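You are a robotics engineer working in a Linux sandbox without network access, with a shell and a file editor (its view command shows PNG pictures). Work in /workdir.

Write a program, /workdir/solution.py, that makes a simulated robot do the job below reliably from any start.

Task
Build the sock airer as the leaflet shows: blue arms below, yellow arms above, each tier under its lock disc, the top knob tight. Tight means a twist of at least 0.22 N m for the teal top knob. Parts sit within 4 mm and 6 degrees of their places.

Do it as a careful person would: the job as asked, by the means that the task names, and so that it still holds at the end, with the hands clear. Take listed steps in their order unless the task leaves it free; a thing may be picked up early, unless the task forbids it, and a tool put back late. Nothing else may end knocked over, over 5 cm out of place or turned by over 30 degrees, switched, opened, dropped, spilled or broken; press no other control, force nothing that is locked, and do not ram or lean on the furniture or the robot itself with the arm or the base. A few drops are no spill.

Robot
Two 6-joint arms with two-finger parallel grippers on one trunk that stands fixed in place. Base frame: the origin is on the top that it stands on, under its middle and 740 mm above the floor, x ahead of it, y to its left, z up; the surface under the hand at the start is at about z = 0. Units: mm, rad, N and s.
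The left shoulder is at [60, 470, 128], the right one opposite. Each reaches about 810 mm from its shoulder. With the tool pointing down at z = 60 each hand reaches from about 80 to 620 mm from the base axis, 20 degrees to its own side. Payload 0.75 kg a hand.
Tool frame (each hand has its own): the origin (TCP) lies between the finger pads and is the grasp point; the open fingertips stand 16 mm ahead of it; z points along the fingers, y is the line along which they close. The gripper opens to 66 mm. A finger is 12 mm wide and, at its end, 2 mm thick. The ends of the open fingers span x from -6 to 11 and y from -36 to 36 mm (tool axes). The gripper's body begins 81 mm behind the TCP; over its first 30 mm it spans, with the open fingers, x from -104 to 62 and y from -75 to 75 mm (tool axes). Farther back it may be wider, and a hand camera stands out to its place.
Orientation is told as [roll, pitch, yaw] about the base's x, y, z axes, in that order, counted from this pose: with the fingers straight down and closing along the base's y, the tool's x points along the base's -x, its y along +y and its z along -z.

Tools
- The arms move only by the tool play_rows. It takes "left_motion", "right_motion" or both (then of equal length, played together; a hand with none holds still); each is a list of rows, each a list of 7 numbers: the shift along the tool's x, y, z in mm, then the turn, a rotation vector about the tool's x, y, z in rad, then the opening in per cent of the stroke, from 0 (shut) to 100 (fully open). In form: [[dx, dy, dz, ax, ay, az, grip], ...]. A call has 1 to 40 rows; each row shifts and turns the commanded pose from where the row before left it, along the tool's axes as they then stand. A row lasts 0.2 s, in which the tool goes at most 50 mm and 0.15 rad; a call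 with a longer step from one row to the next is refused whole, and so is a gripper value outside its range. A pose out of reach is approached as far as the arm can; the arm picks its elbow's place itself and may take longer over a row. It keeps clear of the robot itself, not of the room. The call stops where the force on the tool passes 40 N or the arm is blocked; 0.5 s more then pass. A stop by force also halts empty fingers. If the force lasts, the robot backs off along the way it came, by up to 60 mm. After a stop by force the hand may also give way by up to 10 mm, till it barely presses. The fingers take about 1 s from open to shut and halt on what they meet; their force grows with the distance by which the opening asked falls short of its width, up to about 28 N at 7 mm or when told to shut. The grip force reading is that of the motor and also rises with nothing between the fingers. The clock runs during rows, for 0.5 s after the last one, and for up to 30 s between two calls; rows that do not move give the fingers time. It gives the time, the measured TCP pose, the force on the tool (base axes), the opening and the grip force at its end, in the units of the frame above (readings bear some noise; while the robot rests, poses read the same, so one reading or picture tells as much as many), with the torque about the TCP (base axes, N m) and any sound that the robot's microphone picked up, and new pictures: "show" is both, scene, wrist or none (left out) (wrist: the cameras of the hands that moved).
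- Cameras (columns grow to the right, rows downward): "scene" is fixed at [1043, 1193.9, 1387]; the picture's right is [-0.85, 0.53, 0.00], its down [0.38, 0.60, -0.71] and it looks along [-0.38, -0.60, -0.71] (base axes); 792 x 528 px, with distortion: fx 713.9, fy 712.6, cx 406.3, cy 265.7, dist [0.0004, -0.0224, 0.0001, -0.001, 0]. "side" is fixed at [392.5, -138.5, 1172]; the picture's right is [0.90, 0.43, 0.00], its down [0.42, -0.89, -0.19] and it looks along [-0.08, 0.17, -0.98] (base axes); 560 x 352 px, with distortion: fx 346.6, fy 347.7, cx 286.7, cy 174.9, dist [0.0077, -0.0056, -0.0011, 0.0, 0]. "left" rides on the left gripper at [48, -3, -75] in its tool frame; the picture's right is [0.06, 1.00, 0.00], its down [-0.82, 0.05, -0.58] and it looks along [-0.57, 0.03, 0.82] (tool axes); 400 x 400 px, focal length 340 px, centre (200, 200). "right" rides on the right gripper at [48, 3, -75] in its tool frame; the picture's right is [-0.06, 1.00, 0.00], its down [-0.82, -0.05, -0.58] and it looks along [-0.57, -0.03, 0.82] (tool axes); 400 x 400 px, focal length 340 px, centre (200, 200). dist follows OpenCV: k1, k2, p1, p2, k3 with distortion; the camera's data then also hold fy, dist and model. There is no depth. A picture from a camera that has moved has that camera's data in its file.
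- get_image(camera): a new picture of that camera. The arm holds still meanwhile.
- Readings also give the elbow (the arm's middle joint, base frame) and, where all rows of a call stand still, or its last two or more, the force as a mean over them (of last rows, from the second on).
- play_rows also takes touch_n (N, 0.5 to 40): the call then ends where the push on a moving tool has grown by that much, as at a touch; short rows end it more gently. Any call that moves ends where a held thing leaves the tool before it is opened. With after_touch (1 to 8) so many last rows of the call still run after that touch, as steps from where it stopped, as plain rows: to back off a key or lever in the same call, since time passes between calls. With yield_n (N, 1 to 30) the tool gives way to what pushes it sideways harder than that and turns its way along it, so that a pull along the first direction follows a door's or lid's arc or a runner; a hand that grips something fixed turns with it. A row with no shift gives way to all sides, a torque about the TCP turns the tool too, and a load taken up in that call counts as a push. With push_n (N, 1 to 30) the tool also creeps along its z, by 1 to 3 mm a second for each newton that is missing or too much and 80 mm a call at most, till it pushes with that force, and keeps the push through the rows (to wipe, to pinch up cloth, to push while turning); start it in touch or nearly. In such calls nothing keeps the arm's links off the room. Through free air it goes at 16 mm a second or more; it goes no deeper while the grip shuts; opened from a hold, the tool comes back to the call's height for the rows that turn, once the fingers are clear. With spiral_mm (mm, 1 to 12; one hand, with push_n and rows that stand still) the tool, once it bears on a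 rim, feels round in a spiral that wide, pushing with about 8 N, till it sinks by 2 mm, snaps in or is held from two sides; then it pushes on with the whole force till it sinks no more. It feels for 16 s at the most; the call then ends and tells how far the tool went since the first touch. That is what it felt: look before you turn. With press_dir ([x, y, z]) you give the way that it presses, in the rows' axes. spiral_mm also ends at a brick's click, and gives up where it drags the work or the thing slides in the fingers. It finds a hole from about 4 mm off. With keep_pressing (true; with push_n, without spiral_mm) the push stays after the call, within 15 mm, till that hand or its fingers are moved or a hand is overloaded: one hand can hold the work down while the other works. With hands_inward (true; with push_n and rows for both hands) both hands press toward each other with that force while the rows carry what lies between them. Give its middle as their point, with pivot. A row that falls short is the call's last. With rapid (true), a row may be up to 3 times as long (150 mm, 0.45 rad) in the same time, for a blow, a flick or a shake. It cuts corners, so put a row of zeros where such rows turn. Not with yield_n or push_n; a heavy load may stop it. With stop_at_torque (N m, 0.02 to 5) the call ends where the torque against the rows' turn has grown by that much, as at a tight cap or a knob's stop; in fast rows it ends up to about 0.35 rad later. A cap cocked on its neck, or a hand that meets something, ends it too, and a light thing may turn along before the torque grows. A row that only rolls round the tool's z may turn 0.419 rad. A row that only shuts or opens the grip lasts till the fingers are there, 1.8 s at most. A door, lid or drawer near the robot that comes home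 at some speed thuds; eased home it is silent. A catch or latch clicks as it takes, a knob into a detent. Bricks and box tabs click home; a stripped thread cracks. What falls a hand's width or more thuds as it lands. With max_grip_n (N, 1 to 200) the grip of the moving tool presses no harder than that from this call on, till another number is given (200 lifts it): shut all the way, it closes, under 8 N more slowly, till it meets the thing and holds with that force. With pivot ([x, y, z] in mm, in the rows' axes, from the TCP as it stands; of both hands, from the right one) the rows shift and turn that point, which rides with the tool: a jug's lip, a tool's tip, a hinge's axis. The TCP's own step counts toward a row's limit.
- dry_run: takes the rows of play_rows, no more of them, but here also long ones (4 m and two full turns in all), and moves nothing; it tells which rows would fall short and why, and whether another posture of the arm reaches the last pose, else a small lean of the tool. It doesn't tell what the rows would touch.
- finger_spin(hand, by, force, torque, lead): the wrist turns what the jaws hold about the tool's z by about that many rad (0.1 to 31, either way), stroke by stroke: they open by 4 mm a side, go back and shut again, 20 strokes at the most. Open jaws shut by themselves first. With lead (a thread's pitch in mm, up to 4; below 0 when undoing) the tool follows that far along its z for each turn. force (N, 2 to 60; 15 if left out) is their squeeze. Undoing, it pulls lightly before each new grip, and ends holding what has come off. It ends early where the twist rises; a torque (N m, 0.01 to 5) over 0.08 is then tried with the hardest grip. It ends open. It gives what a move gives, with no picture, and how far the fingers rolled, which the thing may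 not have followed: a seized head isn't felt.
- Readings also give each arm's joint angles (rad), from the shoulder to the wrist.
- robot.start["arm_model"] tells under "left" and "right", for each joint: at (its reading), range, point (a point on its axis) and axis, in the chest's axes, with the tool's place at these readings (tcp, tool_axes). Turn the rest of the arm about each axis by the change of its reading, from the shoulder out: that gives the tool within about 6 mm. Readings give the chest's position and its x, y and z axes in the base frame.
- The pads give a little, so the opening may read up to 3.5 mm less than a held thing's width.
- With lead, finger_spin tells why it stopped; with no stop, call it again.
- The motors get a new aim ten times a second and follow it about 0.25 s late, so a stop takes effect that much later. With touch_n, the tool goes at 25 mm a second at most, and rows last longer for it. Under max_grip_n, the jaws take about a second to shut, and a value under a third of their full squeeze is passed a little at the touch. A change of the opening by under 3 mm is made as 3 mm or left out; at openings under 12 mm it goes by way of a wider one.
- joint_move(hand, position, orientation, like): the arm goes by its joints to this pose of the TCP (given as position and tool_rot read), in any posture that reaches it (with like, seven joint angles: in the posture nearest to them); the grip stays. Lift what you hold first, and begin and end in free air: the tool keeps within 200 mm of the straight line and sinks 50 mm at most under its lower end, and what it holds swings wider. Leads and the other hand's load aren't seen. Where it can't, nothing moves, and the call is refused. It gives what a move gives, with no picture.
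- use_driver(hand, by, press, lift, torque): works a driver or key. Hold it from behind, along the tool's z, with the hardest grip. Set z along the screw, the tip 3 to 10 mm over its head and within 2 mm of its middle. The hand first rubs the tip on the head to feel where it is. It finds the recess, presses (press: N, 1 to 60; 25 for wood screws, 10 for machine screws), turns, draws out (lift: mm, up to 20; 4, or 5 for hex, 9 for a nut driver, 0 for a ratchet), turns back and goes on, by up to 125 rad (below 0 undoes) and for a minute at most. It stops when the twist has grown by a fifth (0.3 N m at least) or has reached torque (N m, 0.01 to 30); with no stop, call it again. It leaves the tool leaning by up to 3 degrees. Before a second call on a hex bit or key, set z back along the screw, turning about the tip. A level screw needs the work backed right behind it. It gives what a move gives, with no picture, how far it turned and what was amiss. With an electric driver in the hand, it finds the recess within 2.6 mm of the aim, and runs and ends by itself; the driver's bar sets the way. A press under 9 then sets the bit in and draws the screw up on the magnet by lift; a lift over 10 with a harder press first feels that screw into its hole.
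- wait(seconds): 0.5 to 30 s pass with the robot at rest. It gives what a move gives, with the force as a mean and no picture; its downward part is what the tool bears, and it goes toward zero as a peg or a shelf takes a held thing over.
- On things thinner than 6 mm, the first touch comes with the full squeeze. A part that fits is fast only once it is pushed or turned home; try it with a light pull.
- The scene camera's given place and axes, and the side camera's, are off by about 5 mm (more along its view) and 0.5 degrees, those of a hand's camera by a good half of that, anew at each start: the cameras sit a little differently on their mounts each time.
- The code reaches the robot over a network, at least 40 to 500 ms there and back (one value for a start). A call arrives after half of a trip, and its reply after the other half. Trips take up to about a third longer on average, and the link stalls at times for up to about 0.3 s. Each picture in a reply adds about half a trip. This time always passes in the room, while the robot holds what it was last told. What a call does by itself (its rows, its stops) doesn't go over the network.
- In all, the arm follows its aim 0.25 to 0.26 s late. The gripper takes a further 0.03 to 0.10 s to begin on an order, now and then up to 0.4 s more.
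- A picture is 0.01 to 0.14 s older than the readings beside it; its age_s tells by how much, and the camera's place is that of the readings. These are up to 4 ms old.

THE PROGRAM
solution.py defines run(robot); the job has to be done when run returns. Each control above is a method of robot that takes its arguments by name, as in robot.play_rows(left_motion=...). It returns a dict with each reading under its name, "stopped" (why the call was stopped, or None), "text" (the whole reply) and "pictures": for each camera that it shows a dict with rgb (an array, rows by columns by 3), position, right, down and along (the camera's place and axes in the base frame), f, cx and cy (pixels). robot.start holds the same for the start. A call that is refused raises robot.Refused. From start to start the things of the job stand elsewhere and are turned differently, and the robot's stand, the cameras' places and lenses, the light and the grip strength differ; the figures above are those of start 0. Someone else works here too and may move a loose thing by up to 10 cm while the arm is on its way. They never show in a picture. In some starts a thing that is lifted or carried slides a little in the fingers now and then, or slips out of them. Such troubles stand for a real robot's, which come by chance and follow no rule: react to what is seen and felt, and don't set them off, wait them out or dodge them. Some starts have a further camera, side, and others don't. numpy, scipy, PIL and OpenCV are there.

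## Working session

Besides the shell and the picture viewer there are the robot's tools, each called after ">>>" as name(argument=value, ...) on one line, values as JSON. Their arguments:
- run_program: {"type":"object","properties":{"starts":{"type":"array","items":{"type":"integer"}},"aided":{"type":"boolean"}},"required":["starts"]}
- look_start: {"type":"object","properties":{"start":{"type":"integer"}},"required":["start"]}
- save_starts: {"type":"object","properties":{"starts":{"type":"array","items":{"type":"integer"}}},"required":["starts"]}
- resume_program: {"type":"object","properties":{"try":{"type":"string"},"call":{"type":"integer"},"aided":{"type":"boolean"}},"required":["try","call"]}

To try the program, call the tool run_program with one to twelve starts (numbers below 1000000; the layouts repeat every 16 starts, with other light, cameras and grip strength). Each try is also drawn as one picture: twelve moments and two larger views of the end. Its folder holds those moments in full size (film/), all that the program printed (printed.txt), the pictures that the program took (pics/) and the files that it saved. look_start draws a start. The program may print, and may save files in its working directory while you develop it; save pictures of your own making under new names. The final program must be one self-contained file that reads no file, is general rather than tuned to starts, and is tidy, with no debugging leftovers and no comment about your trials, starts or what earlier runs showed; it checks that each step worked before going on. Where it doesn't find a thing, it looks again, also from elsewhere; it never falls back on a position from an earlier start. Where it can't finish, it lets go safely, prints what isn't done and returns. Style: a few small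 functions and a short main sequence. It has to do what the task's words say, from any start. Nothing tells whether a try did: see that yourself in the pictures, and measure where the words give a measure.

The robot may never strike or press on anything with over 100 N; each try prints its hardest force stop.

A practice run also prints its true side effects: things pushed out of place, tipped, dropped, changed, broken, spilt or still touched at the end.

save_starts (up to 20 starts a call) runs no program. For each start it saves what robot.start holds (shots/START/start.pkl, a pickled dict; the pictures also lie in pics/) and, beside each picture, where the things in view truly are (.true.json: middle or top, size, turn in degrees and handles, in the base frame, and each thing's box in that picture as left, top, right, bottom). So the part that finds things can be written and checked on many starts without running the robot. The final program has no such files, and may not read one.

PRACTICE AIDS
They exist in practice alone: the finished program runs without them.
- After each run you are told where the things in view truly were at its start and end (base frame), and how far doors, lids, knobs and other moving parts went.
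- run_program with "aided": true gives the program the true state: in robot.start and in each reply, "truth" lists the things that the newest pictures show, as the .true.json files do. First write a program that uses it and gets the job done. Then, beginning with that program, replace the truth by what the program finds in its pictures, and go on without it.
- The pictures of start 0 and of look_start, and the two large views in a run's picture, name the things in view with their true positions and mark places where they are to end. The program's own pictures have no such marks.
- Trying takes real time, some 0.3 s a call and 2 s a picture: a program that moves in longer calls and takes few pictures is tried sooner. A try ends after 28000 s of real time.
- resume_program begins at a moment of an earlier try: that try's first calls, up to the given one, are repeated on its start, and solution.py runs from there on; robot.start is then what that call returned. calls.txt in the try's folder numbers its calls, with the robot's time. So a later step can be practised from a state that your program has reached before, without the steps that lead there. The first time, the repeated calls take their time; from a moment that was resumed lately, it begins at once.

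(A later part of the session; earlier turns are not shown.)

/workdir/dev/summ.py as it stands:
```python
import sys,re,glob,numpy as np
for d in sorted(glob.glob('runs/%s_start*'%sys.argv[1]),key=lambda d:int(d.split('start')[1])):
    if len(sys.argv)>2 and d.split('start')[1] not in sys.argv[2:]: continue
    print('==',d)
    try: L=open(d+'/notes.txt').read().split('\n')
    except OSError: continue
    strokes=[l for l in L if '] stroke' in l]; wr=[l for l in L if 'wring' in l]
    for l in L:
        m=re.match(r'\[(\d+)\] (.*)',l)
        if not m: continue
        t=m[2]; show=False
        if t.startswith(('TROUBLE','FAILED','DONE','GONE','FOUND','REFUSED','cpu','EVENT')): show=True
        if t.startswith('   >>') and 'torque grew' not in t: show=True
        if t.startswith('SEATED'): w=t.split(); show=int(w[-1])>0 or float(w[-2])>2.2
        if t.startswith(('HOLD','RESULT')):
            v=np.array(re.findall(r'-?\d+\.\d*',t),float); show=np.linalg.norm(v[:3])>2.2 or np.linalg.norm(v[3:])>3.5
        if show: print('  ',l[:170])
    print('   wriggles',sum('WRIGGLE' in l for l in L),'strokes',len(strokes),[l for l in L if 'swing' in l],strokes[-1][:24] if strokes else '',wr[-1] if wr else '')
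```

>>> run_program(starts=[32,35,39,41,43,44,45,46,47,48,49,50], aided=true)

```text
start 32: the program ran to its end; ended at 1816 s after 822 calls; force stops 0; side effects: none; picture: runs/030_start32/film.png
truly, at the start (base frame, mm): airer foot middle [220.0, 150.0, 31.0], turned 90.0 degrees; teal drip dish middle [47.0, -190.0, 15.0], turned -97.0 degrees; long airer pole middle [8.0, 246.0, 111.0], turned 113.0 degrees; white hub middle [310.0, -6.0, 12.0], turned 55.0 degrees; long blue arm middle [417.0, -188.0, 33.0], turned 84.0 degrees; long blue arm middle [373.0, -183.0, 33.0], turned 84.0 degrees; long blue arm middle [329.0, -178.0, 33.0], turned 84.0 degrees; long blue arm middle [285.0, -173.0, 33.0], turned 84.0 degrees; long blue arm middle [242.0, -169.0, 33.0], turned 84.0 degrees; long blue arm middle [198.0, -164.0, 33.0], turned 84.0 degrees; grey lock disc middle [147.0, 331.0, 5.0], turned -111.0 degrees; short airer pole middle [-20.0, 311.0, 88.0], turned 113.0 degrees; white hub middle [455.0, 133.0, 12.0], turned -144.0 degrees; short yellow arm middle [431.0, 412.0, 33.0], turned 88.0 degrees; short yellow arm middle [387.0, 413.0, 33.0], turned 88.0 degrees; short yellow arm middle [343.0, 415.0, 33.0], turned 88.0 degrees
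truly, at the end (base frame, mm): airer foot middle [168.0, 52.0, 31.0], turned 91.0 degrees; teal drip dish middle [169.0, 52.0, 37.0], turned 131.0 degrees; long airer pole middle [168.0, 52.0, 129.0], turned 147.0 degrees; white hub middle [168.0, 52.0, 161.0], turned 87.0 degrees; long blue arm middle [163.0, -33.0, 156.0], turned -93.0 degrees; long blue arm middle [92.0, 13.0, 156.0], turned -153.0 degrees; long blue arm middle [239.0, 6.0, 156.0], turned -33.0 degrees; long blue arm middle [96.0, 97.0, 156.0], turned 147.0 degrees; long blue arm middle [243.0, 90.0, 156.0], turned 27.0 degrees; long blue arm middle [171.0, 136.0, 156.0], turned 87.0 degrees; grey lock disc middle [168.0, 52.0, 190.0], turned 104.0 degrees; short airer pole middle [168.0, 51.0, 267.0], turned -153.0 degrees; white hub middle [168.0, 52.0, 292.0], turned -93.0 degrees; short yellow arm middle [172.0, 114.0, 289.0], turned 87.0 degrees; short yellow arm middle [116.0, 86.0, 289.0], turned 147.0 degrees; short yellow arm middle [223.0, 80.0, 289.0], turned 27.0 degrees

start 35: the program ran to its end; ended at 2018 s after 917 calls; force stops 0; side effects: none; picture: runs/030_start35/film.png
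truly, at the start (base frame, mm): airer foot middle [222.0, 1.0, 31.0], turned 180.0 degrees; teal drip dish middle [-1.0, -184.0, 15.0], turned 82.0 degrees; long airer pole middle [-16.0, 110.0, 111.0], turned 75.0 degrees; white hub middle [375.0, -45.0, 12.0], turned 153.0 degrees; long blue arm middle [380.0, -209.0, 33.0], turned 112.0 degrees; long blue arm middle [339.0, -225.0, 33.0], turned 112.0 degrees; long blue arm middle [299.0, -242.0, 33.0], turned 112.0 degrees; long blue arm middle [258.0, -258.0, 33.0], turned 112.0 degrees; long blue arm middle [217.0, -274.0, 33.0], turned 112.0 degrees; long blue arm middle [176.0, -291.0, 33.0], turned 112.0 degrees; grey lock disc middle [365.0, 53.0, 5.0], turned 77.0 degrees; short airer pole middle [2.0, 178.0, 88.0], turned 75.0 degrees; white hub middle [378.0, 150.0, 12.0], turned 62.0 degrees; short yellow arm middle [318.0, 358.0, 33.0], turned 107.0 degrees; short yellow arm middle [276.0, 345.0, 33.0], turned 107.0 degrees; short yellow arm middle [233.0, 333.0, 33.0], turned 107.0 degrees
truly, at the end (base frame, mm): airer foot middle [185.0, 20.0, 31.0], turned -156.0 degrees; teal drip dish middle [186.0, 20.0, 37.0], turned -16.0 degrees; long airer pole middle [185.0, 20.0, 129.0], turned 81.0 degrees; white hub middle [185.0, 20.0, 161.0], turned -100.0 degrees; long blue arm middle [106.0, -9.0, 156.0], turned -160.0 degrees; long blue arm middle [120.0, 75.0, 156.0], turned 140.0 degrees; long blue arm middle [200.0, 103.0, 156.0], turned 80.0 degrees; long blue arm middle [265.0, 49.0, 156.0], turned 20.0 degrees; long blue arm middle [250.0, -34.0, 156.0], turned -40.0 degrees; long blue arm middle [171.0, -63.0, 156.0], turned -100.0 degrees; grey lock disc middle [185.0, 21.0, 321.0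], turned 27.0 degrees; short airer pole middle [185.0, 20.0, 267.0], turned 82.0 degrees; white hub middle [185.0, 20.0, 292.0], turned -97.0 degrees; short yellow arm middle [242.0, 45.0, 290.0], turned 23.0 degrees; short yellow arm middle [128.0, -4.0, 289.0], turned -157.0 degrees; short yellow arm middle [235.0, -17.0, 290.0], turned -37.0 degrees

start 39: the program ran to its end; ended at 2852 s after 1036 calls; force stops 2, the hardest at 48 N; side effects: sa knob on the floor; picture: runs/030_start39/film.png
truly, at the start (base frame, mm): airer foot middle [220.0, 50.0, 31.0], turned 90.0 degrees; teal drip dish middle [49.0, -245.0, 15.0], turned 94.0 degrees; long airer pole middle [107.0, 235.0, 111.0], turned 100.0 degrees; white hub middle [436.0, -52.0, 12.0], turned -97.0 degrees; long blue arm middle [439.0, -248.0, 33.0], turned 88.0 degrees; long blue arm middle [395.0, -247.0, 33.0], turned 88.0 degrees; long blue arm middle [351.0, -245.0, 33.0], turned 88.0 degrees; long blue arm middle [307.0, -244.0, 33.0], turned 88.0 degrees; long blue arm middle [263.0, -242.0, 33.0], turned 88.0 degrees; long blue arm middle [219.0, -241.0, 33.0], turned 88.0 degrees; grey lock disc middle [388.0, 81.0, 5.0], turned -57.0 degrees; short airer pole middle [95.0, 304.0, 88.0], turned 100.0 degrees; white hub middle [354.0, -100.0, 12.0], turned 174.0 degrees; short yellow arm middle [410.0, 329.0, 33.0], turned 66.0 degrees; short yellow arm middle [370.0, 346.0, 33.0], turned 66.0 degrees; short yellow arm middle [329.0, 364.0, 33.0], turned 66.0 degrees
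truly, at the end (base frame, mm): airer foot middle [178.0, 47.0, 31.0], turned 89.0 degrees; teal drip dish middle [177.0, 46.0, 37.0], turned -56.0 degrees; long airer pole middle [178.0, 46.0, 129.0], turned 149.0 degrees; white hub middle [312.0, 181.0, 80.0], turned 98.0 degrees; long blue arm middle [176.0, -38.0, 156.0], turned -91.0 degrees; long blue arm middle [104.0, 5.0, 156.0], turned -151.0 degrees; long blue arm middle [251.0, 3.0, 156.0], turned -31.0 degrees; long blue arm middle [105.0, 90.0, 156.0], turned 149.0 degrees; long blue arm middle [252.0, 87.0, 156.0], turned 29.0 degrees; long blue arm middle [179.0, 131.0, 156.0], turned 89.0 degrees; grey lock disc middle [326.0, 166.0, 102.0], turned 179.0 degrees; short airer pole middle [300.0, 194.0, 61.0], turned -6.0 degrees; white hub middle [178.0, 46.0, 161.0], turned -91.0 degrees; short yellow arm middle [320.0, 131.0, 44.0], turned -81.0 degrees; short yellow arm middle [355.0, 226.0, 77.0], turned 44.0 degrees; short yellow arm middle [305.0, 233.0, 113.0], turned 96.0 degrees
Trouble: the lock disc is not where it was
Trouble: the blue arm has slipped out
Trouble: the short pole is not where it was
Trouble: the left hand met something
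Trouble: the left hand met something
Trouble: the short pole is not where it was
Trouble: the knob is not where it was put
Trouble: lost hold of the knob
Trouble: the knob is not where it was
Trouble: no way to move the knob
Trouble: no way to move the knob
Trouble: no way to move the knob
gave up on the knob

start 41: the program ran to its end; ended at 3448 s after 1291 calls; force stops 0; side effects: none; picture: runs/030_start41/film.png
truly, at the start (base frame, mm): airer foot middle [185.0, 2.0, 31.0], turned 96.0 degrees; teal drip dish middle [19.0, -232.0, 15.0], turned -5.0 degrees; long airer pole middle [-82.0, 112.0, 111.0], turned 79.0 degrees; white hub middle [276.0, -175.0, 12.0], turned 141.0 degrees; long blue arm middle [395.0, -323.0, 33.0], turned 93.0 degrees; long blue arm middle [351.0, -325.0, 33.0], turned 93.0 degrees; long blue arm middle [307.0, -327.0, 33.0], turned 93.0 degrees; long blue arm middle [263.0, -329.0, 33.0], turned 93.0 degrees; long blue arm middle [219.0, -331.0, 33.0], turned 93.0 degrees; long blue arm middle [175.0, -333.0, 33.0], turned 93.0 degrees; grey lock disc middle [340.0, 35.0, 5.0], turned 0.0 degrees; short airer pole middle [-69.0, 181.0, 88.0], turned 79.0 degrees; white hub middle [360.0, -55.0, 12.0], turned 1.0 degrees; short yellow arm middle [347.0, 299.0, 33.0], turned 92.0 degrees; short yellow arm middle [303.0, 297.0, 33.0], turned 92.0 degrees; short yellow arm middle [259.0, 296.0, 33.0], turned 92.0 degrees
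truly, at the end (base frame, mm): airer foot middle [185.0, 2.0, 31.0], turned 96.0 degrees; teal drip dish middle [185.0, 3.0, 37.0], turned -164.0 degrees; long airer pole middle [185.0, 2.0, 129.0], turned 33.0 degrees; white hub middle [185.0, 2.0, 292.0], turned 31.0 degrees; long blue arm middle [113.0, -43.0, 156.0], turned -148.0 degrees; long blue arm middle [259.0, -38.0, 156.0], turned -28.0 degrees; long blue arm middle [110.0, 42.0, 156.0], turned 152.0 degrees; long blue arm middle [257.0, 47.0, 156.0], turned 32.0 degrees; long blue arm middle [182.0, 87.0, 156.0], turned 92.0 degrees; long blue arm middle [187.0, -83.0, 156.0], turned -88.0 degrees; grey lock disc middle [185.0, 2.0, 191.0], turned -2.0 degrees; short airer pole middle [185.0, 2.0, 267.0], turned 152.0 degrees; white hub middle [185.0, 2.0, 161.0], turned -28.0 degrees; short yellow arm middle [132.0, -30.0, 290.0], turned -149.0 degrees; short yellow arm middle [238.0, 35.0, 290.0], turned 31.0 degrees; short yellow arm middle [239.0, -28.0, 290.0], turned -29.0 degrees
Trouble: the hub is not where it was
Trouble: the hub has slipped out
Trouble: lost hold of the hub
Trouble: no place to look from
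Trouble: no place to look from
Trouble: the knob does not go in
Trouble: the knob does not go in
Trouble: the knob does not go in

start 43: the program ran to its end; ended at 1864 s after 921 calls; force stops 0; side effects: none; picture: runs/030_start43/film.png
truly, at the start (base frame, mm): airer foot middle [229.0, 24.0, 31.0], turned 93.0 degrees; teal drip dish middle [46.0, -206.0, 15.0], turned 82.0 degrees; long airer pole middle [40.0, 185.0, 111.0], turned 74.0 degrees; white hub middle [411.0, 187.0, 12.0], turned 111.0 degrees; long blue arm middle [423.0, -241.0, 33.0], turned 102.0 degrees; long blue arm middle [380.0, -250.0, 33.0], turned 102.0 degrees; long blue arm middle [337.0, -259.0, 33.0], turned 102.0 degrees; long blue arm middle [294.0, -268.0, 33.0], turned 102.0 degrees; long blue arm middle [250.0, -277.0, 33.0], turned 102.0 degrees; long blue arm middle [207.0, -286.0, 33.0], turned 102.0 degrees; grey lock disc middle [401.0, -54.0, 5.0], turned -146.0 degrees; short airer pole middle [60.0, 252.0, 88.0], turned 74.0 degrees; white hub middle [419.0, 50.0, 12.0], turned 85.0 degrees; short yellow arm middle [404.0, 310.0, 33.0], turned 92.0 degrees; short yellow arm middle [360.0, 308.0, 33.0], turned 92.0 degrees; short yellow arm middle [316.0, 307.0, 33.0], turned 92.0 degrees
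truly, at the end (base frame, mm): airer foot middle [181.0, 47.0, 31.0], turned 89.0 degrees; teal drip dish middle [181.0, 47.0, 37.0], turned -100.0 degrees; long airer pole middle [181.0, 47.0, 129.0], turned 86.0 degrees; white hub middle [181.0, 47.0, 292.0], turned 85.0 degrees; long blue arm middle [175.0, -38.0, 156.0], turned -94.0 degrees; long blue arm middle [104.0, 10.0, 156.0], turned -154.0 degrees; long blue arm middle [251.0, -1.0, 156.0], turned -34.0 degrees; long blue arm middle [111.0, 94.0, 156.0], turned 146.0 degrees; long blue arm middle [187.0, 131.0, 156.0], turned 86.0 degrees; long blue arm middle [257.0, 83.0, 156.0], turned 26.0 degrees; grey lock disc middle [180.0, 47.0, 321.0], turned -95.0 degrees; short airer pole middle [181.0, 47.0, 267.0], turned -34.0 degrees; white hub middle [181.0, 47.0, 161.0], turned -34.0 degrees; short yellow arm middle [124.0, 21.0, 289.0], turned -155.0 degrees; short yellow arm middle [231.0, 11.0, 289.0], turned -35.0 degrees; short yellow arm middle [186.0, 109.0, 289.0], turned 85.0 degrees
Trouble: the fingers missed the lock disc
Trouble: the fingers missed the lock disc
Trouble: the yellow arm has slipped out

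start 44: the program ran to its end; ended at 1728 s after 821 calls; force stops 0; side effects: none; picture: runs/030_start44/film.png
truly, at the start (base frame, mm): airer foot middle [198.0, -8.0, 31.0], turned 77.0 degrees; teal drip dish middle [23.0, -256.0, 15.0], turned 92.0 degrees; long airer pole middle [106.0, 208.0, 111.0], turned 112.0 degrees; white hub middle [353.0, -86.0, 12.0], turned -86.0 degrees; long blue arm middle [427.0, -307.0, 33.0], turned 86.0 degrees; long blue arm middle [383.0, -304.0, 33.0], turned 86.0 degrees; long blue arm middle [339.0, -301.0, 33.0], turned 86.0 degrees; long blue arm middle [295.0, -298.0, 33.0], turned 86.0 degrees; long blue arm middle [251.0, -295.0, 33.0], turned 86.0 degrees; long blue arm middle [208.0, -292.0, 33.0], turned 86.0 degrees; grey lock disc middle [282.0, 149.0, 5.0], turned -92.0 degrees; short airer pole middle [80.0, 272.0, 88.0], turned 112.0 degrees; white hub middle [401.0, 102.0, 12.0], turned -145.0 degrees; short yellow arm middle [417.0, 259.0, 33.0], turned 86.0 degrees; short yellow arm middle [373.0, 262.0, 33.0], turned 86.0 degrees; short yellow arm middle [329.0, 265.0, 33.0], turned 86.0 degrees
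truly, at the end (base frame, mm): airer foot middle [180.0, 49.0, 31.0], turned 89.0 degrees; teal drip dish middle [181.0, 49.0, 37.0], turned -74.0 degrees; long airer pole middle [180.0, 49.0, 129.0], turned 27.0 degrees; white hub middle [180.0, 49.0, 161.0], turned -154.0 degrees; long blue arm middle [174.0, -35.0, 156.0], turned -94.0 degrees; long blue arm middle [104.0, 12.0, 156.0], turned -154.0 degrees; long blue arm middle [110.0, 96.0, 156.0], turned 146.0 degrees; long blue arm middle [256.0, 86.0, 156.0], turned 26.0 degrees; long blue arm middle [187.0, 133.0, 156.0], turned 86.0 degrees; long blue arm middle [250.0, 1.0, 156.0], turned -34.0 degrees; grey lock disc middle [180.0, 49.0, 190.0], turned 166.0 degrees; short airer pole middle [180.0, 49.0, 267.0], turned 147.0 degrees; white hub middle [180.0, 49.0, 292.0], turned 146.0 degrees; short yellow arm middle [124.0, 21.0, 289.0], turned -154.0 degrees; short yellow arm middle [232.0, 15.0, 289.0], turned -33.0 degrees; short yellow arm middle [183.0, 111.0, 289.0], turned 87.0 degrees

start 45: the program ran to its end; ended at 2926 s after 1126 calls; force stops 0; side effects: none; picture: runs/030_start45/film.png
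truly, at the start (base frame, mm): airer foot middle [216.0, 84.0, 31.0], turned 89.0 degrees; teal drip dish middle [56.0, -196.0, 15.0], turned 94.0 degrees; long airer pole middle [3.0, 232.0, 111.0], turned 103.0 degrees; white hub middle [334.0, -153.0, 12.0], turned -94.0 degrees; long blue arm middle [445.0, -285.0, 33.0], turned 92.0 degrees; long blue arm middle [401.0, -287.0, 33.0], turned 92.0 degrees; long blue arm middle [357.0, -288.0, 33.0], turned 92.0 degrees; long blue arm middle [313.0, -290.0, 33.0], turned 92.0 degrees; long blue arm middle [269.0, -291.0, 33.0], turned 92.0 degrees; long blue arm middle [225.0, -293.0, 33.0], turned 92.0 degrees; grey lock disc middle [229.0, -67.0, 5.0], turned 9.0 degrees; short airer pole middle [-13.0, 301.0, 88.0], turned 103.0 degrees; white hub middle [387.0, -13.0, 12.0], turned 58.0 degrees; short yellow arm middle [388.0, 234.0, 33.0], turned 86.0 degrees; short yellow arm middle [344.0, 237.0, 33.0], turned 86.0 degrees; short yellow arm middle [300.0, 240.0, 33.0], turned 86.0 degrees
truly, at the end (base frame, mm): airer foot middle [175.0, 23.0, 31.0], turned 92.0 degrees; teal drip dish middle [174.0, 23.0, 37.0], turned -44.0 degrees; long airer pole middle [174.0, 23.0, 129.0], turned 31.0 degrees; white hub middle [174.0, 22.0, 292.0], turned 91.0 degrees; long blue arm middle [176.0, -62.0, 156.0], turned -89.0 degrees; long blue arm middle [102.0, -21.0, 156.0], turned -149.0 degrees; long blue arm middle [248.0, -18.0, 156.0], turned -29.0 degrees; long blue arm middle [100.0, 64.0, 156.0], turned 151.0 degrees; long blue arm middle [247.0, 66.0, 156.0], turned 31.0 degrees; long blue arm middle [173.0, 107.0, 156.0], turned 91.0 degrees; grey lock disc middle [174.0, 23.0, 190.0], turned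 83.0 degrees; short airer pole middle [174.0, 23.0, 267.0], turned 151.0 degrees; white hub middle [174.0, 23.0, 161.0], turned 91.0 degrees; short yellow arm middle [121.0, -10.0, 288.0], turned -149.0 degrees; short yellow arm middle [228.0, -7.0, 288.0], turned -29.0 degrees; short yellow arm middle [176.0, -39.0, 288.0], turned -89.0 degrees
Trouble: the fingers missed the lock disc
Trouble: the knob does not go in
Trouble: lost hold of the knob
Trouble: the knob does not get tight
Trouble: no place to look from
Trouble: the knob is not where it was
Trouble: no place to look from
Trouble: no place to look from
Trouble: no place to look from
Trouble: the knob does not get tight
Trouble: the knob is not where it was
gave up on the knob

start 46: the program ran to its end; ended at 1926 s after 890 calls; force stops 0; side effects: none; picture: runs/030_start46/film.png
truly, at the start (base frame, mm): airer foot middle [220.0, -50.0, 31.0], turned 90.0 degrees; teal drip dish middle [34.0, -264.0, 15.0], turned -90.0 degrees; long airer pole middle [41.0, 182.0, 111.0], turned 113.0 degrees; white hub middle [367.0, -127.0, 12.0], turned 178.0 degrees; long blue arm middle [435.0, -268.0, 33.0], turned 102.0 degrees; long blue arm middle [392.0, -277.0, 33.0], turned 102.0 degrees; long blue arm middle [349.0, -286.0, 33.0], turned 102.0 degrees; long blue arm middle [306.0, -294.0, 33.0], turned 102.0 degrees; long blue arm middle [263.0, -303.0, 33.0], turned 102.0 degrees; long blue arm middle [220.0, -312.0, 33.0], turned 102.0 degrees; grey lock disc middle [241.0, 100.0, 5.0], turned -126.0 degrees; short airer pole middle [13.0, 246.0, 88.0], turned 113.0 degrees; white hub middle [453.0, 6.0, 12.0], turned -159.0 degrees; short yellow arm middle [348.0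, 198.0, 33.0], turned 59.0 degrees; short yellow arm middle [310.0, 221.0, 33.0], turned 59.0 degrees; short yellow arm middle [272.0, 243.0, 33.0], turned 59.0 degrees
truly, at the end (base frame, mm): airer foot middle [170.0, -10.0, 31.0], turned 91.0 degrees; teal drip dish middle [170.0, -10.0, 37.0], turned 30.0 degrees; long airer pole middle [170.0, -10.0, 129.0], turned 29.0 degrees; white hub middle [170.0, -10.0, 161.0], turned -152.0 degrees; long blue arm middle [167.0, -95.0, 156.0], turned -92.0 degrees; long blue arm middle [95.0, -49.0, 156.0], turned -152.0 degrees; long blue arm middle [241.0, -55.0, 156.0], turned -32.0 degrees; long blue arm middle [98.0, 35.0, 156.0], turned 148.0 degrees; long blue arm middle [245.0, 29.0, 156.0], turned 28.0 degrees; long blue arm middle [174.0, 75.0, 156.0], turned 88.0 degrees; grey lock disc middle [170.0, -10.0, 190.0], turned -13.0 degrees; short airer pole middle [170.0, -10.0, 267.0], turned 29.0 degrees; white hub middle [170.0, -9.0, 292.0], turned -152.0 degrees; short yellow arm middle [225.0, 20.0, 289.0], turned 28.0 degrees; short yellow arm middle [223.0, -42.0, 289.0], turned -32.0 degrees; short yellow arm middle [168.0, -71.0, 289.0], turned -92.0 degrees
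Trouble: cannot see the foot well
Trouble: the knob does not go in

start 47: the program ran to its end; ended at 1966 s after 849 calls; force stops 0; side effects: none; picture: runs/030_start47/film.png
truly, at the start (base frame, mm): airer foot middle [184.0, 75.0, 31.0], turned 93.0 degrees; teal drip dish middle [62.0, -250.0, 15.0], turned 86.0 degrees; long airer pole middle [-2.0, 226.0, 111.0], turned 97.0 degrees; white hub middle [309.0, -110.0, 12.0], turned -90.0 degrees; long blue arm middle [453.0, -289.0, 33.0], turned 90.0 degrees; long blue arm middle [409.0, -290.0, 33.0], turned 90.0 degrees; long blue arm middle [365.0, -290.0, 33.0], turned 90.0 degrees; long blue arm middle [321.0, -290.0, 33.0], turned 90.0 degrees; long blue arm middle [277.0, -290.0, 33.0], turned 90.0 degrees; long blue arm middle [233.0, -291.0, 33.0], turned 90.0 degrees; grey lock disc middle [409.0, 196.0, 5.0], turned -140.0 degrees; short airer pole middle [-10.0, 295.0, 88.0], turned 97.0 degrees; white hub middle [356.0, 82.0, 12.0], turned -85.0 degrees; short yellow arm middle [453.0, 358.0, 33.0], turned 87.0 degrees; short yellow arm middle [409.0, 360.0, 33.0], turned 87.0 degrees; short yellow arm middle [365.0, 362.0, 33.0], turned 87.0 degrees
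truly, at the end (base frame, mm): airer foot middle [154.0, 43.0, 31.0], turned 89.0 degrees; teal drip dish middle [154.0, 44.0, 37.0], turned -66.0 degrees; long airer pole middle [154.0, 44.0, 129.0], turned 27.0 degrees; white hub middle [154.0, 44.0, 292.0], turned 147.0 degrees; long blue arm middle [147.0, -41.0, 156.0], turned -94.0 degrees; long blue arm middle [78.0, 7.0, 156.0], turned -154.0 degrees; long blue arm middle [224.0, -4.0, 156.0], turned -34.0 degrees; long blue arm middle [83.0, 91.0, 156.0], turned 146.0 degrees; long blue arm middle [230.0, 80.0, 156.0], turned 26.0 degrees; long blue arm middle [160.0, 128.0, 156.0], turned 86.0 degrees; grey lock disc middle [153.0, 44.0, 321.0], turned -147.0 degrees; short airer pole middle [154.0, 44.0, 267.0], turned 147.0 degrees; white hub middle [154.0, 44.0, 161.0], turned -94.0 degrees; short yellow arm middle [157.0, 106.0, 289.0], turned 87.0 degrees; short yellow arm middle [102.0, 78.0, 289.0], turned 147.0 degrees; short yellow arm middle [209.0, 72.0, 289.0], turned 27.0 degrees
Trouble: the yellow arm has slipped out
Trouble: no free way for the left hand

start 48: the program ran to its end; ended at 1879 s after 791 calls; force stops 0; side effects: none; picture: runs/030_start48/film.png
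truly, at the start (base frame, mm): airer foot middle [220.0, 150.0, 31.0], turned 90.0 degrees; teal drip dish middle [47.0, -190.0, 15.0], turned -97.0 degrees; long airer pole middle [8.0, 246.0, 111.0], turned 113.0 degrees; white hub middle [310.0, -6.0, 12.0], turned 55.0 degrees; long blue arm middle [417.0, -188.0, 33.0], turned 84.0 degrees; long blue arm middle [373.0, -183.0, 33.0], turned 84.0 degrees; long blue arm middle [329.0, -178.0, 33.0], turned 84.0 degrees; long blue arm middle [285.0, -173.0, 33.0], turned 84.0 degrees; long blue arm middle [242.0, -169.0, 33.0], turned 84.0 degrees; long blue arm middle [198.0, -164.0, 33.0], turned 84.0 degrees; grey lock disc middle [147.0, 331.0, 5.0], turned -111.0 degrees; short airer pole middle [-20.0, 311.0, 88.0], turned 113.0 degrees; white hub middle [455.0, 133.0, 12.0], turned -144.0 degrees; short yellow arm middle [431.0, 412.0, 33.0], turned 88.0 degrees; short yellow arm middle [387.0, 413.0, 33.0], turned 88.0 degrees; short yellow arm middle [343.0, 415.0, 33.0], turned 88.0 degrees
truly, at the end (base frame, mm): airer foot middle [174.0, 54.0, 31.0], turned 88.0 degrees; teal drip dish middle [174.0, 53.0, 37.0], turned 127.0 degrees; long airer pole middle [174.0, 54.0, 129.0], turned 146.0 degrees; white hub middle [174.0, 54.0, 161.0], turned 85.0 degrees; long blue arm middle [167.0, -31.0, 156.0], turned -95.0 degrees; long blue arm middle [97.0, 18.0, 156.0], turned -155.0 degrees; long blue arm middle [243.0, 5.0, 155.0], turned -35.0 degrees; long blue arm middle [105.0, 103.0, 156.0], turned 145.0 degrees; long blue arm middle [251.0, 89.0, 155.0], turned 25.0 degrees; long blue arm middle [182.0, 138.0, 156.0], turned 85.0 degrees; grey lock disc middle [175.0, 54.0, 190.0], turned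 76.0 degrees; short airer pole middle [174.0, 54.0, 267.0], turned -154.0 degrees; white hub middle [174.0, 54.0, 292.0], turned -155.0 degrees; short yellow arm middle [180.0, 116.0, 289.0], turned 85.0 degrees; short yellow arm middle [123.0, 90.0, 289.0], turned 145.0 degrees; short yellow arm middle [230.0, 80.0, 290.0], turned 25.0 degrees

start 49: the program ran to its end; ended at 2927 s after 1032 calls; force stops 1, the hardest at 40 N; side effects: none; picture: runs/030_start49/film.png
truly, at the start (base frame, mm): airer foot middle [179.0, 46.0, 31.0], turned 78.0 degrees; teal drip dish middle [19.0, -203.0, 15.0], turned 94.0 degrees; long airer pole middle [6.0, 212.0, 111.0], turned 58.0 degrees; white hub middle [396.0, 1.0, 12.0], turned 166.0 degrees; long blue arm middle [416.0, -313.0, 33.0], turned 82.0 degrees; long blue arm middle [373.0, -307.0, 33.0], turned 82.0 degrees; long blue arm middle [329.0, -301.0, 33.0], turned 82.0 degrees; long blue arm middle [285.0, -295.0, 33.0], turned 82.0 degrees; long blue arm middle [242.0, -289.0, 33.0], turned 82.0 degrees; long blue arm middle [198.0, -283.0, 33.0], turned 82.0 degrees; grey lock disc middle [157.0, 233.0, 5.0], turned 23.0 degrees; short airer pole middle [43.0, 272.0, 88.0], turned 58.0 degrees; white hub middle [385.0, 109.0, 12.0], turned 62.0 degrees; short yellow arm middle [446.0, 337.0, 33.0], turned 92.0 degrees; short yellow arm middle [402.0, 335.0, 33.0], turned 92.0 degrees; short yellow arm middle [358.0, 334.0, 33.0], turned 92.0 degrees
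truly, at the end (base frame, mm): airer foot middle [179.0, 46.0, 31.0], turned 78.0 degrees; teal drip dish middle [179.0, 46.0, 37.0], turned -168.0 degrees; long airer pole middle [179.0, 46.0, 129.0], turned 77.0 degrees; white hub middle [179.0, 44.0, 293.0], turned 138.0 degrees; long blue arm middle [160.0, -36.0, 156.0], turned -103.0 degrees; long blue arm middle [98.0, 22.0, 156.0], turned -163.0 degrees; long blue arm middle [241.0, -12.0, 156.0], turned -43.0 degrees; long blue arm middle [118.0, 104.0, 156.0], turned 137.0 degrees; long blue arm middle [261.0, 70.0, 156.0], turned 17.0 degrees; long blue arm middle [199.0, 129.0, 156.0], turned 77.0 degrees; grey lock disc middle [179.0, 46.0, 190.0], turned -111.0 degrees; short airer pole middle [179.0, 45.0, 267.0], turned 78.0 degrees; white hub middle [180.0, 46.0, 161.0], turned 137.0 degrees; short yellow arm middle [444.0, 337.0, 33.0], turned 92.0 degrees; short yellow arm middle [293.0, 519.0, 5.0], turned 144.0 degrees; short yellow arm middle [120.0, 26.0, 287.0], turned -162.0 degrees
Trouble: the blue arm has slipped out
Trouble: the blue arm is not where it was
Trouble: the blue arm is not where it was
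Trouble: the blue arm is not where it was
Trouble: the blue arm is not where it was
Trouble: the blue arm is not where it was
Trouble: lost hold of the short pole
Trouble: the left hand met something
Trouble: no place to put the yellow arm
Trouble: no place to put the yellow arm
Trouble: the yellow arm is not where it was put
Trouble: the yellow arm is not where it was
Trouble: the yellow arm has slipped out
Trouble: the yellow arm is not where it was
Trouble: the yellow arm is not where it was put
Trouble: the yellow arm is not where it was
Trouble: the yellow arm is not where it was
gave up on the yellow arm

start 50: the program ran to its end; ended at 2062 s after 829 calls; force stops 0; side effects: none; picture: runs/030_start50/film.png
truly, at the start (base frame, mm): airer foot middle [176.0, 24.0, 31.0], turned 177.0 degrees; teal drip dish middle [81.0, -254.0, 15.0], turned 86.0 degrees; long airer pole middle [79.0, 231.0, 111.0], turned 106.0 degrees; white hub middle [452.0, -123.0, 12.0], turned -20.0 degrees; long blue arm middle [467.0, -346.0, 33.0], turned 82.0 degrees; long blue arm middle [424.0, -340.0, 33.0], turned 82.0 degrees; long blue arm middle [380.0, -335.0, 33.0], turned 82.0 degrees; long blue arm middle [337.0, -329.0, 33.0], turned 82.0 degrees; long blue arm middle [293.0, -323.0, 33.0], turned 82.0 degrees; long blue arm middle [249.0, -317.0, 33.0], turned 82.0 degrees; grey lock disc middle [264.0, -171.0, 5.0], turned 141.0 degrees; short airer pole middle [59.0, 298.0, 88.0], turned 106.0 degrees; white hub middle [490.0, 13.0, 12.0], turned 8.0 degrees; short yellow arm middle [437.0, 361.0, 33.0], turned 117.0 degrees; short yellow arm middle [398.0, 341.0, 33.0], turned 117.0 degrees; short yellow arm middle [358.0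, 321.0, 33.0], turned 117.0 degrees
truly, at the end (base frame, mm): airer foot middle [176.0, 24.0, 31.0], turned 177.0 degrees; teal drip dish middle [177.0, 23.0, 37.0], turned -53.0 degrees; long airer pole middle [176.0, 24.0, 129.0], turned 115.0 degrees; white hub middle [176.0, 24.0, 161.0], turned -66.0 degrees; long blue arm middle [126.0, -44.0, 156.0], turned -126.0 degrees; long blue arm middle [211.0, -53.0, 156.0], turned -66.0 degrees; long blue arm middle [92.0, 33.0, 156.0], turned 174.0 degrees; long blue arm middle [260.0, 15.0, 156.0], turned -6.0 degrees; long blue arm middle [142.0, 102.0, 156.0], turned 114.0 degrees; long blue arm middle [226.0, 92.0, 156.0], turned 54.0 degrees; grey lock disc middle [176.0, 24.0, 190.0], turned 169.0 degrees; short airer pole middle [176.0, 24.0, 267.0], turned -125.0 degrees; white hub middle [176.0, 24.0, 292.0], turned -6.0 degrees; short yellow arm middle [212.0, 74.0, 289.0], turned 54.0 degrees; short yellow arm middle [201.0, -33.0, 289.0], turned -65.0 degrees; short yellow arm middle [238.0, 18.0, 289.0], turned -5.0 degrees
```

```bash
cd /workdir; for s in 32 35 39 41 43 44 45 46 47 48 49 50; do echo "$s: $(grep -E '\] (DONE|FAILED)' runs/030_start$s/notes.txt)"; done; python dev/summ.py 030 39 | cut -c1-190
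```

```text
32: [820] DONE
35: [915] DONE
39: [1035] FAILED gave up on the knob
41: [1289] DONE
43: [919] DONE
44: [819] DONE
45: [1125] FAILED gave up on the knob
46: [888] DONE
47: [846] DONE
48: [789] DONE
49: [1031] FAILED gave up on the yellow arm
50: [827] DONE
== runs/030_start39
   [54] TROUBLE the lock disc is not where it was
   [56] GONE lock disc [289.96 223.2   -0.32]
   [77] FOUND [222.99 204.21  -0.28] 0.4349758508704168
   [380]    >> ['stopped in row 6 (right hand): the held thing left the tool; the commanded pose is now the measured one']
   [380] TROUBLE the blue arm has slipped out
   [382] GONE blue arm [ 434.3  -310.74   87.62]
   [389] FOUND [ 435.27 -319.69   49.79] 0.6481581511620756
   [484] SEATED short pole -0.5270053603537406 1
   [552] HOLD yellow arm [ 0.97  0.05 -3.67] [-0.03  4.61 -0.1 ]
   [556] HOLD yellow arm [-1.73 -0.    3.84] [-0.02 -1.5   0.  ]
   [567] SEATED yellow arm -0.39860793098148406 1
   [766] HOLD knob [ 2.12 -0.13 -1.24] [-0.05  9.38 -0.08]
   [783] TROUBLE the short pole is not where it was
   [787]    >> ['stopped in row 9 (left hand): the force on the tool passed its limit at 48 N (the readings are from after the stop); the commanded pose is now the measured 
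   [787] TROUBLE the left hand met something
   [789]    >> ['stopped in row 4 (left hand): the force on the tool passed its limit at 46 N (the readings are from after the stop); the commanded pose is now the measured 
   [789] TROUBLE the left hand met something
   [791] GONE knob [344.35 188.15 131.2 ]
   [806] FOUND [151.54 307.18   1.43] 2.76459346586555
   [827] TROUBLE the short pole is not where it was
   [840] TROUBLE the knob is not where it was put
   [842] GONE knob [408.4  118.72   0.  ]
   [862] FOUND [459.79  23.51   2.79] 1.5469124363185214
   [892]    >> ['heard: thud, thud, thud']
   [893]    >> ['heard: thud, thud, thud, thud']
   [894] TROUBLE lost hold of the knob
   [896]    >> ['left hand out of reach, approached as far as the arm can: row 5 (row 5: joint 5 at its end (1 is at the shoulder); short by 5.0 mm and 0.0 rad)']
   [896] GONE knob [176.71  46.43 332.35]
   [938] FOUND [-109.69  204.76    4.3 ] 4.7156940912638365
   [952] TROUBLE the knob is not where it was
   [954] GONE knob [-107.25  209.72    4.59]
   [971] FOUND [-92.14 222.39 -14.58] 67.64031384166233
   [978] TROUBLE no way to move the knob
   [980] GONE knob [-92.12 222.4  -14.66]
   [998] FOUND [-121.    204.33    6.77] 7.9998490002828335
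   [1005] TROUBLE no way to move the knob
   [1007] GONE knob [-120.96  204.35    6.82]
   [1029] FOUND [-137.14  202.65   -1.08] 45.43950217934883
   [1035] TROUBLE no way to move the knob
   [1035] FAILED gave up on the knob
   [1036] cpu 479.414128458
   wriggles 6 strokes 1 ['[889] swing 40.0 -35.0'] [891] stroke 62.84422675 
```

```bash
cd /workdir && cat dev/nn.sh; bash dev/nn.sh 030_start39 755 830 170 | grep -v "reach [0-9]" | head -70; ls runs/030_start39/pics | awk -F_ '$1>=760 && $1<=830' | grep png | tr '\n' ' '
```

```text
#!/bin/bash
# nn.sh run a b
awk -v a=$2 -v b=$3 '{n=substr($1,2)+0; if(n>=a&&n<=b) print}' /workdir/runs/$1/notes.txt | grep -v truth | cut -c1-${4:-190}
[757] see left knob(0.71,64,1.0mm,0.0d)
[757] see left knob(0.72,64,1.1mm,0.0d)
[761] see left knob(0.74,64,1.0mm,0.0d)
[761] see left knob(0.75,64,0.3mm,0.0d)
[763] at grasp left t 1882.7 [370.45 250.98  18.41] err [ 0.11  0.93 -0.48] [0.26 0.28 0.08] F [0.1 0.5 0.6] T [ 0.04  0.05 -0.01] w 47.2
[765] lifted left t 1886.5 [371.73 251.69  63.42]  F [ 0.7 -1.3 -2.6] T [ 0.   -0.08  0.09] w 32.1
[766] see left knob(0.72,44,0.2mm,0.0d)
[766] see left knob(0.95,44,3.6mm,9.4d)
[766] HOLD knob [ 2.12 -0.13 -1.24] [-0.05  9.38 -0.08]
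[766] peek [-20.  20.   0.] 1.0
[769] see left knob(0.93,44,0.2mm,0.4d)
[769] HOLD knob [ 0.12 -0.02 -0.06] [-0.02  0.35 -0.04]
[769] see left short pole(0.81,29,0.4mm,0.1d)
[769] see left
[771]    stage 24 [ 0.87  0.86 -0.12]
[772]    stage 18 [ 0.87  0.04 -0.29]
[776]    stage 12.5 [-0.2   0.87  1.15]
[777]    stage 4.5 [0.01 1.63 5.07] [ 0.5 -4.8  7.3]
[778]    WRIGGLE 3.6 [1.29 0.71 5.52] [-0.6  2.8  2.9]
[779]    WRIGGLE 3.1 [1.53 0.   5.58] [0.1 3.1 0.5]
[780]    WRIGGLE 2.7 [0.75 0.08 1.13] [ 0.3  3.9 -2.1]
[781] peek [-20.  20.   0.] 1.0
[783] see left knob(0.94,44,0.4mm,1.3d)
[783] HOLD knob [ 0.16 -0.01  0.05] [-0.03  1.26 -0.11]
[783] see left !short pole(0.19,27,0.0mm,0.0d)
[783] see left !short pole(0.29,24,0.0mm,0.0d)
[783] see left
[783] TROUBLE the short pole is not where it was
[787]    >> ['stopped in row 9 (left hand): the force on the tool passed its limit at 48 N (the readings are from after the stop); the commanded pose is now the measured 
[787] TROUBLE the left hand met something
[789]    >> ['stopped in row 4 (left hand): the force on the tool passed its limit at 46 N (the readings are from after the stop); the commanded pose is now the measured 
[789] TROUBLE the left hand met something
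[791] GONE knob [344.35 188.15 131.2 ]
[793] see left dish(0.81,42,1.7mm,0.1d)
[793] LOCATE [-0.] [180.29 376.67  11.  ] 0.0
[795] see left pole holder(1.00,100,1.4mm,0.3d) blue arm(0.92,42,1.7mm,3.1d) dish(0.80,50,0.7mm,0.3d)
[795] LOCATE [-0.    0.59] [150.21 307.71  11.  ] 0.0
[797] see left pole holder(0.99,149,1.0mm,0.2d) blue arm(1.00,36,0.5mm,0.5d)
[797] LOCATE [-0.    0.59  0.58] [150.53 306.1   11.01] 0.0
[800] see left pole holder(1.00,126,1.0mm,0.2d) blue arm(0.72,25,0.6mm,0.5d) dish(1.00,56,1.0mm,0.2d)
[800] LOCATE [-0.    0.59  0.58  0.58] [151.34 306.88  11.  ] 0.0
[802] see left pole holder(0.99,137,1.0mm,0.2d)
[802] see left knob(1.00,60,3.0mm,1.2d)
[804] see left pole holder(1.00,106,0.9mm,0.1d)
[804] see left knob(0.80,61,1.5mm,1.4d)
[806] see left pole holder(1.00,143,0.7mm,0.1d) dish(0.87,40,0.9mm,0.2d)
[806] see left knob(0.83,61,0.3mm,0.5d)
[806] FOUND [151.54 307.18   1.43] 2.76459346586555
[809] see left !lock disc(0.30,98,1.0mm,0.3d) !yellow arm(0.13,38,1.0mm,0.3d) !yellow arm(0.14,56,1.0mm,0.3d) !yellow arm(0.09,63,0.9mm,0.3d) !yellow arm(0.28,62,1.0mm,0.
[813] see right !lock disc(0.30,97,1.7mm,0.2d) !yellow arm(0.13,90,1.8mm,0.2d) !yellow arm(0.08,48,1.7mm,0.2d) !yellow arm(0.23,31,1.7mm,0.2d) pole holder(1.00,79,1.8mm,0
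[813] PLAN knob left 1.2416699742795572 [-8.31 -2.23 18.89] 29.99999999999999 [0.84 0.22 0.5 ]
[816] see left knob(0.86,64,1.1mm,0.0d)
[818] see left knob(1.00,64,0.6mm,0.1d)
[820] at grasp left t 2062.7 [159.97 309.25  21.6 ] err [ 0.22 -0.53  0.76] [-0.12  0.19 -0.14] F [1.4 0.1 1.4] T [ 0.04  0.06 -0.06] w 47.0
[822] lifted left t 2066.6 [159.86 309.82  65.35]  F [ 0.  -0.6 -3. ] T [-0.07 -0.06  0.05] w 32.8
[823] see left knob(0.95,43,0.4mm,0.0d)
[823] HOLD knob [ 0.32 -0.03  0.27] [-0.02 -0.   -0.04]
[823] peek [-30.   0.   0.] 1.0
[827] see left knob(0.93,43,0.1mm,0.1d)
[827] HOLD knob [-0.09 -0.03 -0.02] [0.02 0.05 0.03]
[827] see left !short pole(0.48,28,0.0mm,0.0d)
[827] see left !short pole(0.44,27,0.0mm,0.0d)
[827] see left
[827] TROUBLE the short pole is not where it was
770_left.png 773_left.png 777_left.png 781_left.png 786_left.png 791_left.png 803_left.png 806_left.png 810_left.png 814_left.png 820_left.png 823_left.png 
```

```bash
cd /workdir && cat dev/dbg.py dev/snap.py dev/mont.py
```

```text
# ---- development hooks
import pickle, os, time, zlib
np.set_printoptions(precision=2, suppress=True, linewidth=200)
DBG = {'n': 0, 'dir': '.', 'robot': None}
def note(*a):
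    with open(os.path.join(DBG['dir'], 'notes.txt'), 'a') as f: print('[%d]' % (DBG['robot'].n if DBG['robot'] else 0), *a, file=f)
class Recorder:
    def __init__(s, robot):
        s.r = robot; s.start = robot.start; s.Refused = robot.Refused; s.n = 0; s.truth = robot.start.get('truth'); DBG['robot'] = s
        s.dump(('start', {}, robot.start))
    def dump(s, item):
        if isinstance(s.r, Replay): return
        with open('rec.pkl', 'ab') as f: pickle.dump(item, f)
    def __getattr__(s, name):
        if name.startswith('__'): raise AttributeError(name)
        def call(**kw):
            try: r = getattr(s.r, name)(**kw)
            except s.Refused as e:
                s.dump((name, kw, 'REFUSED ' + str(e))); note('REFUSED', name, e); raise
            s.n += 1; s.dump((name, kw, r)); s.truth = r.get('truth', s.truth)
            extra = [l for l in r['text'].split('\n') if not l.startswith(('time_s', 'left_', 'right_', 'chest', 'taken', 'stops so far')) and 'joints allow' not in l]
            if extra: note('   >>', extra)
            return r
        return call
def records(path):
    out = []
    with open(path, 'rb') as f:
        while True:
            try: out.append(pickle.load(f))
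            except EOFError: return out
class Replay:
    class Refused(Exception): pass
    def __init__(s, path): s.L = records(path); s.start = s.L[0][2]; s.i = 0
    def __getattr__(s, name):
        if name.startswith('__'): raise AttributeError(name)
        def call(**kw):
            s.i += 1
            if s.i >= len(s.L) or s.L[s.i][0] != name: raise SystemExit('replay ends at %d: %s' % (s.i, name))
            r = s.L[s.i][2]
            if isinstance(r, str): raise s.Refused(r)
            return r
        return call
def overlay(v, things, k=2):
    im = cv2.resize(v.rgb[..., ::-1], None, fx=k, fy=k, interpolation=cv2.INTER_CUBIC)
    for b, c in things:
        for u in v.outline(b)[1]: cv2.circle(im, tuple(np.round(((u + 0.5) * k - 0.5) * 16).astype(int)), 13, c, -1, cv2.LINE_AA, 4)
    return im
_see = View.see
def see(v, things, *a, **k):
    things = list(things); before = [inv(v.camera.pose()) @ t.pose() for t in things]
    seen = _see(v, things, *a, **k)
    note('see', v.camera.name, *['%s%s(%.2f,%d,%.1fmm,%.1fd)' % ('' if t in seen else '!', t.name, *getattr(t, 'score', (0, 0)), gap(b, inv(v.camera.pose()) @ t.pose())[0], gap(b, inv(v.camera.pose()) @ t.pose())[1] / DEG) for t, b in zip(things, before) if getattr(t, 'score', (0, 0))[1] > 0])
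    v.shown = getattr(v, 'shown', {}); v.shown.update({t: (0, 0, 255) if t in seen else (255, 0, 255) for t in things})
    v.tag = getattr(v, 'tag', DBG['robot'].n if DBG['robot'] else 0)
    cv2.imwrite(os.path.join(DBG['dir'], 'v%04d_%s.jpg' % (v.tag, v.camera.name)), overlay(v, v.shown.items()), [1, 85])
    return seen
View.see = see
def show(h, tag='', T=None):
    P = h.pose(); e = ''
    if T is not None: e = 'err %s %s' % (P[:3, 3] - T[:3, 3], turn_of(P @ inv(T)) / DEG)
    note(tag, h.side, 't', h.reply['time_s'], P[:3, 3], e, 'F', h.force, 'T', h.torque, 'w', h.width)
def truth(name=None):
    return [t for t in DBG['robot'].truth or [] if name is None or name in t['name']]
def tshow(name):
    note('   truth', [(t['name'][:9], t['centre'], t['yaw'], t['tilt']) for t in truth(name)])
def down(yaw, tilt=0.):
    return pose(turn=yaw * Z)[:3, :3] @ pose(turn=-tilt * Y)[:3, :3] @ DOWN
import io
def _named(): return {k: v for k, v in globals().items() if isinstance(v, (Shape, type)) and k[0] != '_'}
def checkpoint(state):
    names = {id(v): k for k, v in _named().items()}
    class P(pickle.Pickler):
        def persistent_id(s, o): return 'robot' if o is DBG['robot'] else names.get(id(o))
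    with open(os.path.join(DBG['dir'], 'ck%04d.pkl' % DBG['robot'].n), 'wb') as f: P(f).dump((DBG['robot'].n, state))
    note('CHECKPOINT')
def restore(path, robot=None):
    class U(pickle.Unpickler):
        def persistent_load(s, k): return robot if k == 'robot' else globals()[k]
    n, state = U(open(path, 'rb')).load()
    if robot is not None: robot.n = n
    return state
SLIP = {}; _luck = {'rng': None, 'left': None}
_play = Hand.play
def play(h, aims, **o):
    """development only: lets the held part go after a random carried distance"""
    if not h.held or h.opening > 0 or not SLIP: _luck['left'] = None; return _play(h, aims, **o)
    if _luck['rng'] is None: _luck['rng'] = np.random.default_rng(int(abs(h.belief.things[0].place()[0]) * 1000) + SLIP.get('seed', 0))
    if _luck['left'] is None: _luck['left'] = _luck['rng'].uniform(*SLIP.get('range', (30, 260))) if _luck['rng'].random() < SLIP.get(h.held.name, 0) * (h.held.failures < SLIP.get('again', 1)) else 1e9
    last = h.aim
    for k, a in enumerate(aims):
        _luck['left'] -= norm(a[:3, 3] - last[:3, 3]); last = a
        if _luck['left'] < 0:
            rows = h.rows(aims[:k + 1])[-38:] if k < 30 else None
            if rows is None: _luck['left'] = 1; break
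            rows[-1][6] = min(100, (h.width + 14) / .66); rows += [[0.] * 6 + [rows[-1][6]]] * 2
            h.robot.play_rows(**{h.side + '_motion': rows})
            h.read(h.robot.play_rows(**{h.side + '_motion': [[0.] * 6 + [min(100, (h.width + 14) / .66) if h.width > 20 else 0.]] * 2})); h.aim_known = False
            note('EVENT slipped', h.held.name, h.pose()[:3, 3]); _luck['left'] = 1e9
            raise Trouble('the %s has slipped out' % h.held.name)
    return _play(h, aims, **o)
Hand.play = play
"""snap.py RUN: replays a run with its own solution.py, and saves the state before each check_hold / locate"""
import sys,os,importlib.util,pickle
run=sys.argv[1]; d='/workdir/runs/'+run; out='/workdir/tmp/snap/'+run; os.makedirs(out,exist_ok=True); os.chdir(out)
src=open(d+'/solution.py').read()
import types; S=types.ModuleType('solution'); sys.modules['solution']=S; exec(compile(src,'solution.py','exec'),S.__dict__)
S.View.see=S._see; S.note=lambda *a:None
S.checkpoint_=S.checkpoint; S.checkpoint=lambda s:None
def save(tag,state):
    names = {id(v): k for k, v in S._named().items()}
    class P(pickle.Pickler):
        def persistent_id(s, o): return 'robot' if o is S.DBG['robot'] else names.get(id(o))
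    with open('%s%04d.pkl'%(tag,S.DBG['robot'].n),'wb') as f: P(f).dump((S.DBG['robot'].n,state))
ch=S.check_hold
def check_hold(hand,view):
    im=view.image; view.image=None; rep=hand.reply,hand.other.reply; hand.reply=hand.other.reply=None
    save('hold',(hand,view,S.DBG['robot'].truth)); view.image=im; hand.reply,hand.other.reply=rep
    return ch(hand,view)
if len(sys.argv)<3: S.check_hold=check_hold
rc=S.recover
def recover(hands,part):
    f=sys._getframe()
    while 'kit' not in f.f_locals or 'done' not in f.f_locals: f=f.f_back
    save('rec',(hands,f.f_locals['kit'],f.f_locals['done'],part))
    if len(sys.argv)>2 and S.DBG['robot'].n>=int(sys.argv[2]): raise SystemExit('saved')
    return rc(hands,part)
S.recover=recover
try: S.run(S.Replay(d+'/rec.pkl'))
except BaseException as e: print(run,type(e),e)
print(run,'ended at',S.DBG['robot'].n)
import sys,cv2,numpy as np,os
def mont(files,out,cols=3,scale=1.0):
    ims=[cv2.imread(f) for f in files]
    ims=[cv2.resize(i,None,fx=scale,fy=scale,interpolation=cv2.INTER_CUBIC if scale>=1 else cv2.INTER_AREA) for i in ims]
    for i,f in zip(ims,files): cv2.putText(i,os.path.basename(f)[:-4],(3,12),0,0.45,(0,255,255),1)
    h=max(i.shape[0] for i in ims); w=max(i.shape[1] for i in ims)
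    rows=-(-len(ims)//cols); M=np.zeros((rows*h,min(cols,len(ims))*w,3),np.uint8)
    for k,i in enumerate(ims): M[k//cols*h:k//cols*h+i.shape[0],k%cols*w:k%cols*w+i.shape[1]]=i
    cv2.imwrite(out,M)
if __name__=='__main__': mont(sys.argv[3:],'/workdir/tmp/a.png',int(sys.argv[1]),float(sys.argv[2]))
```

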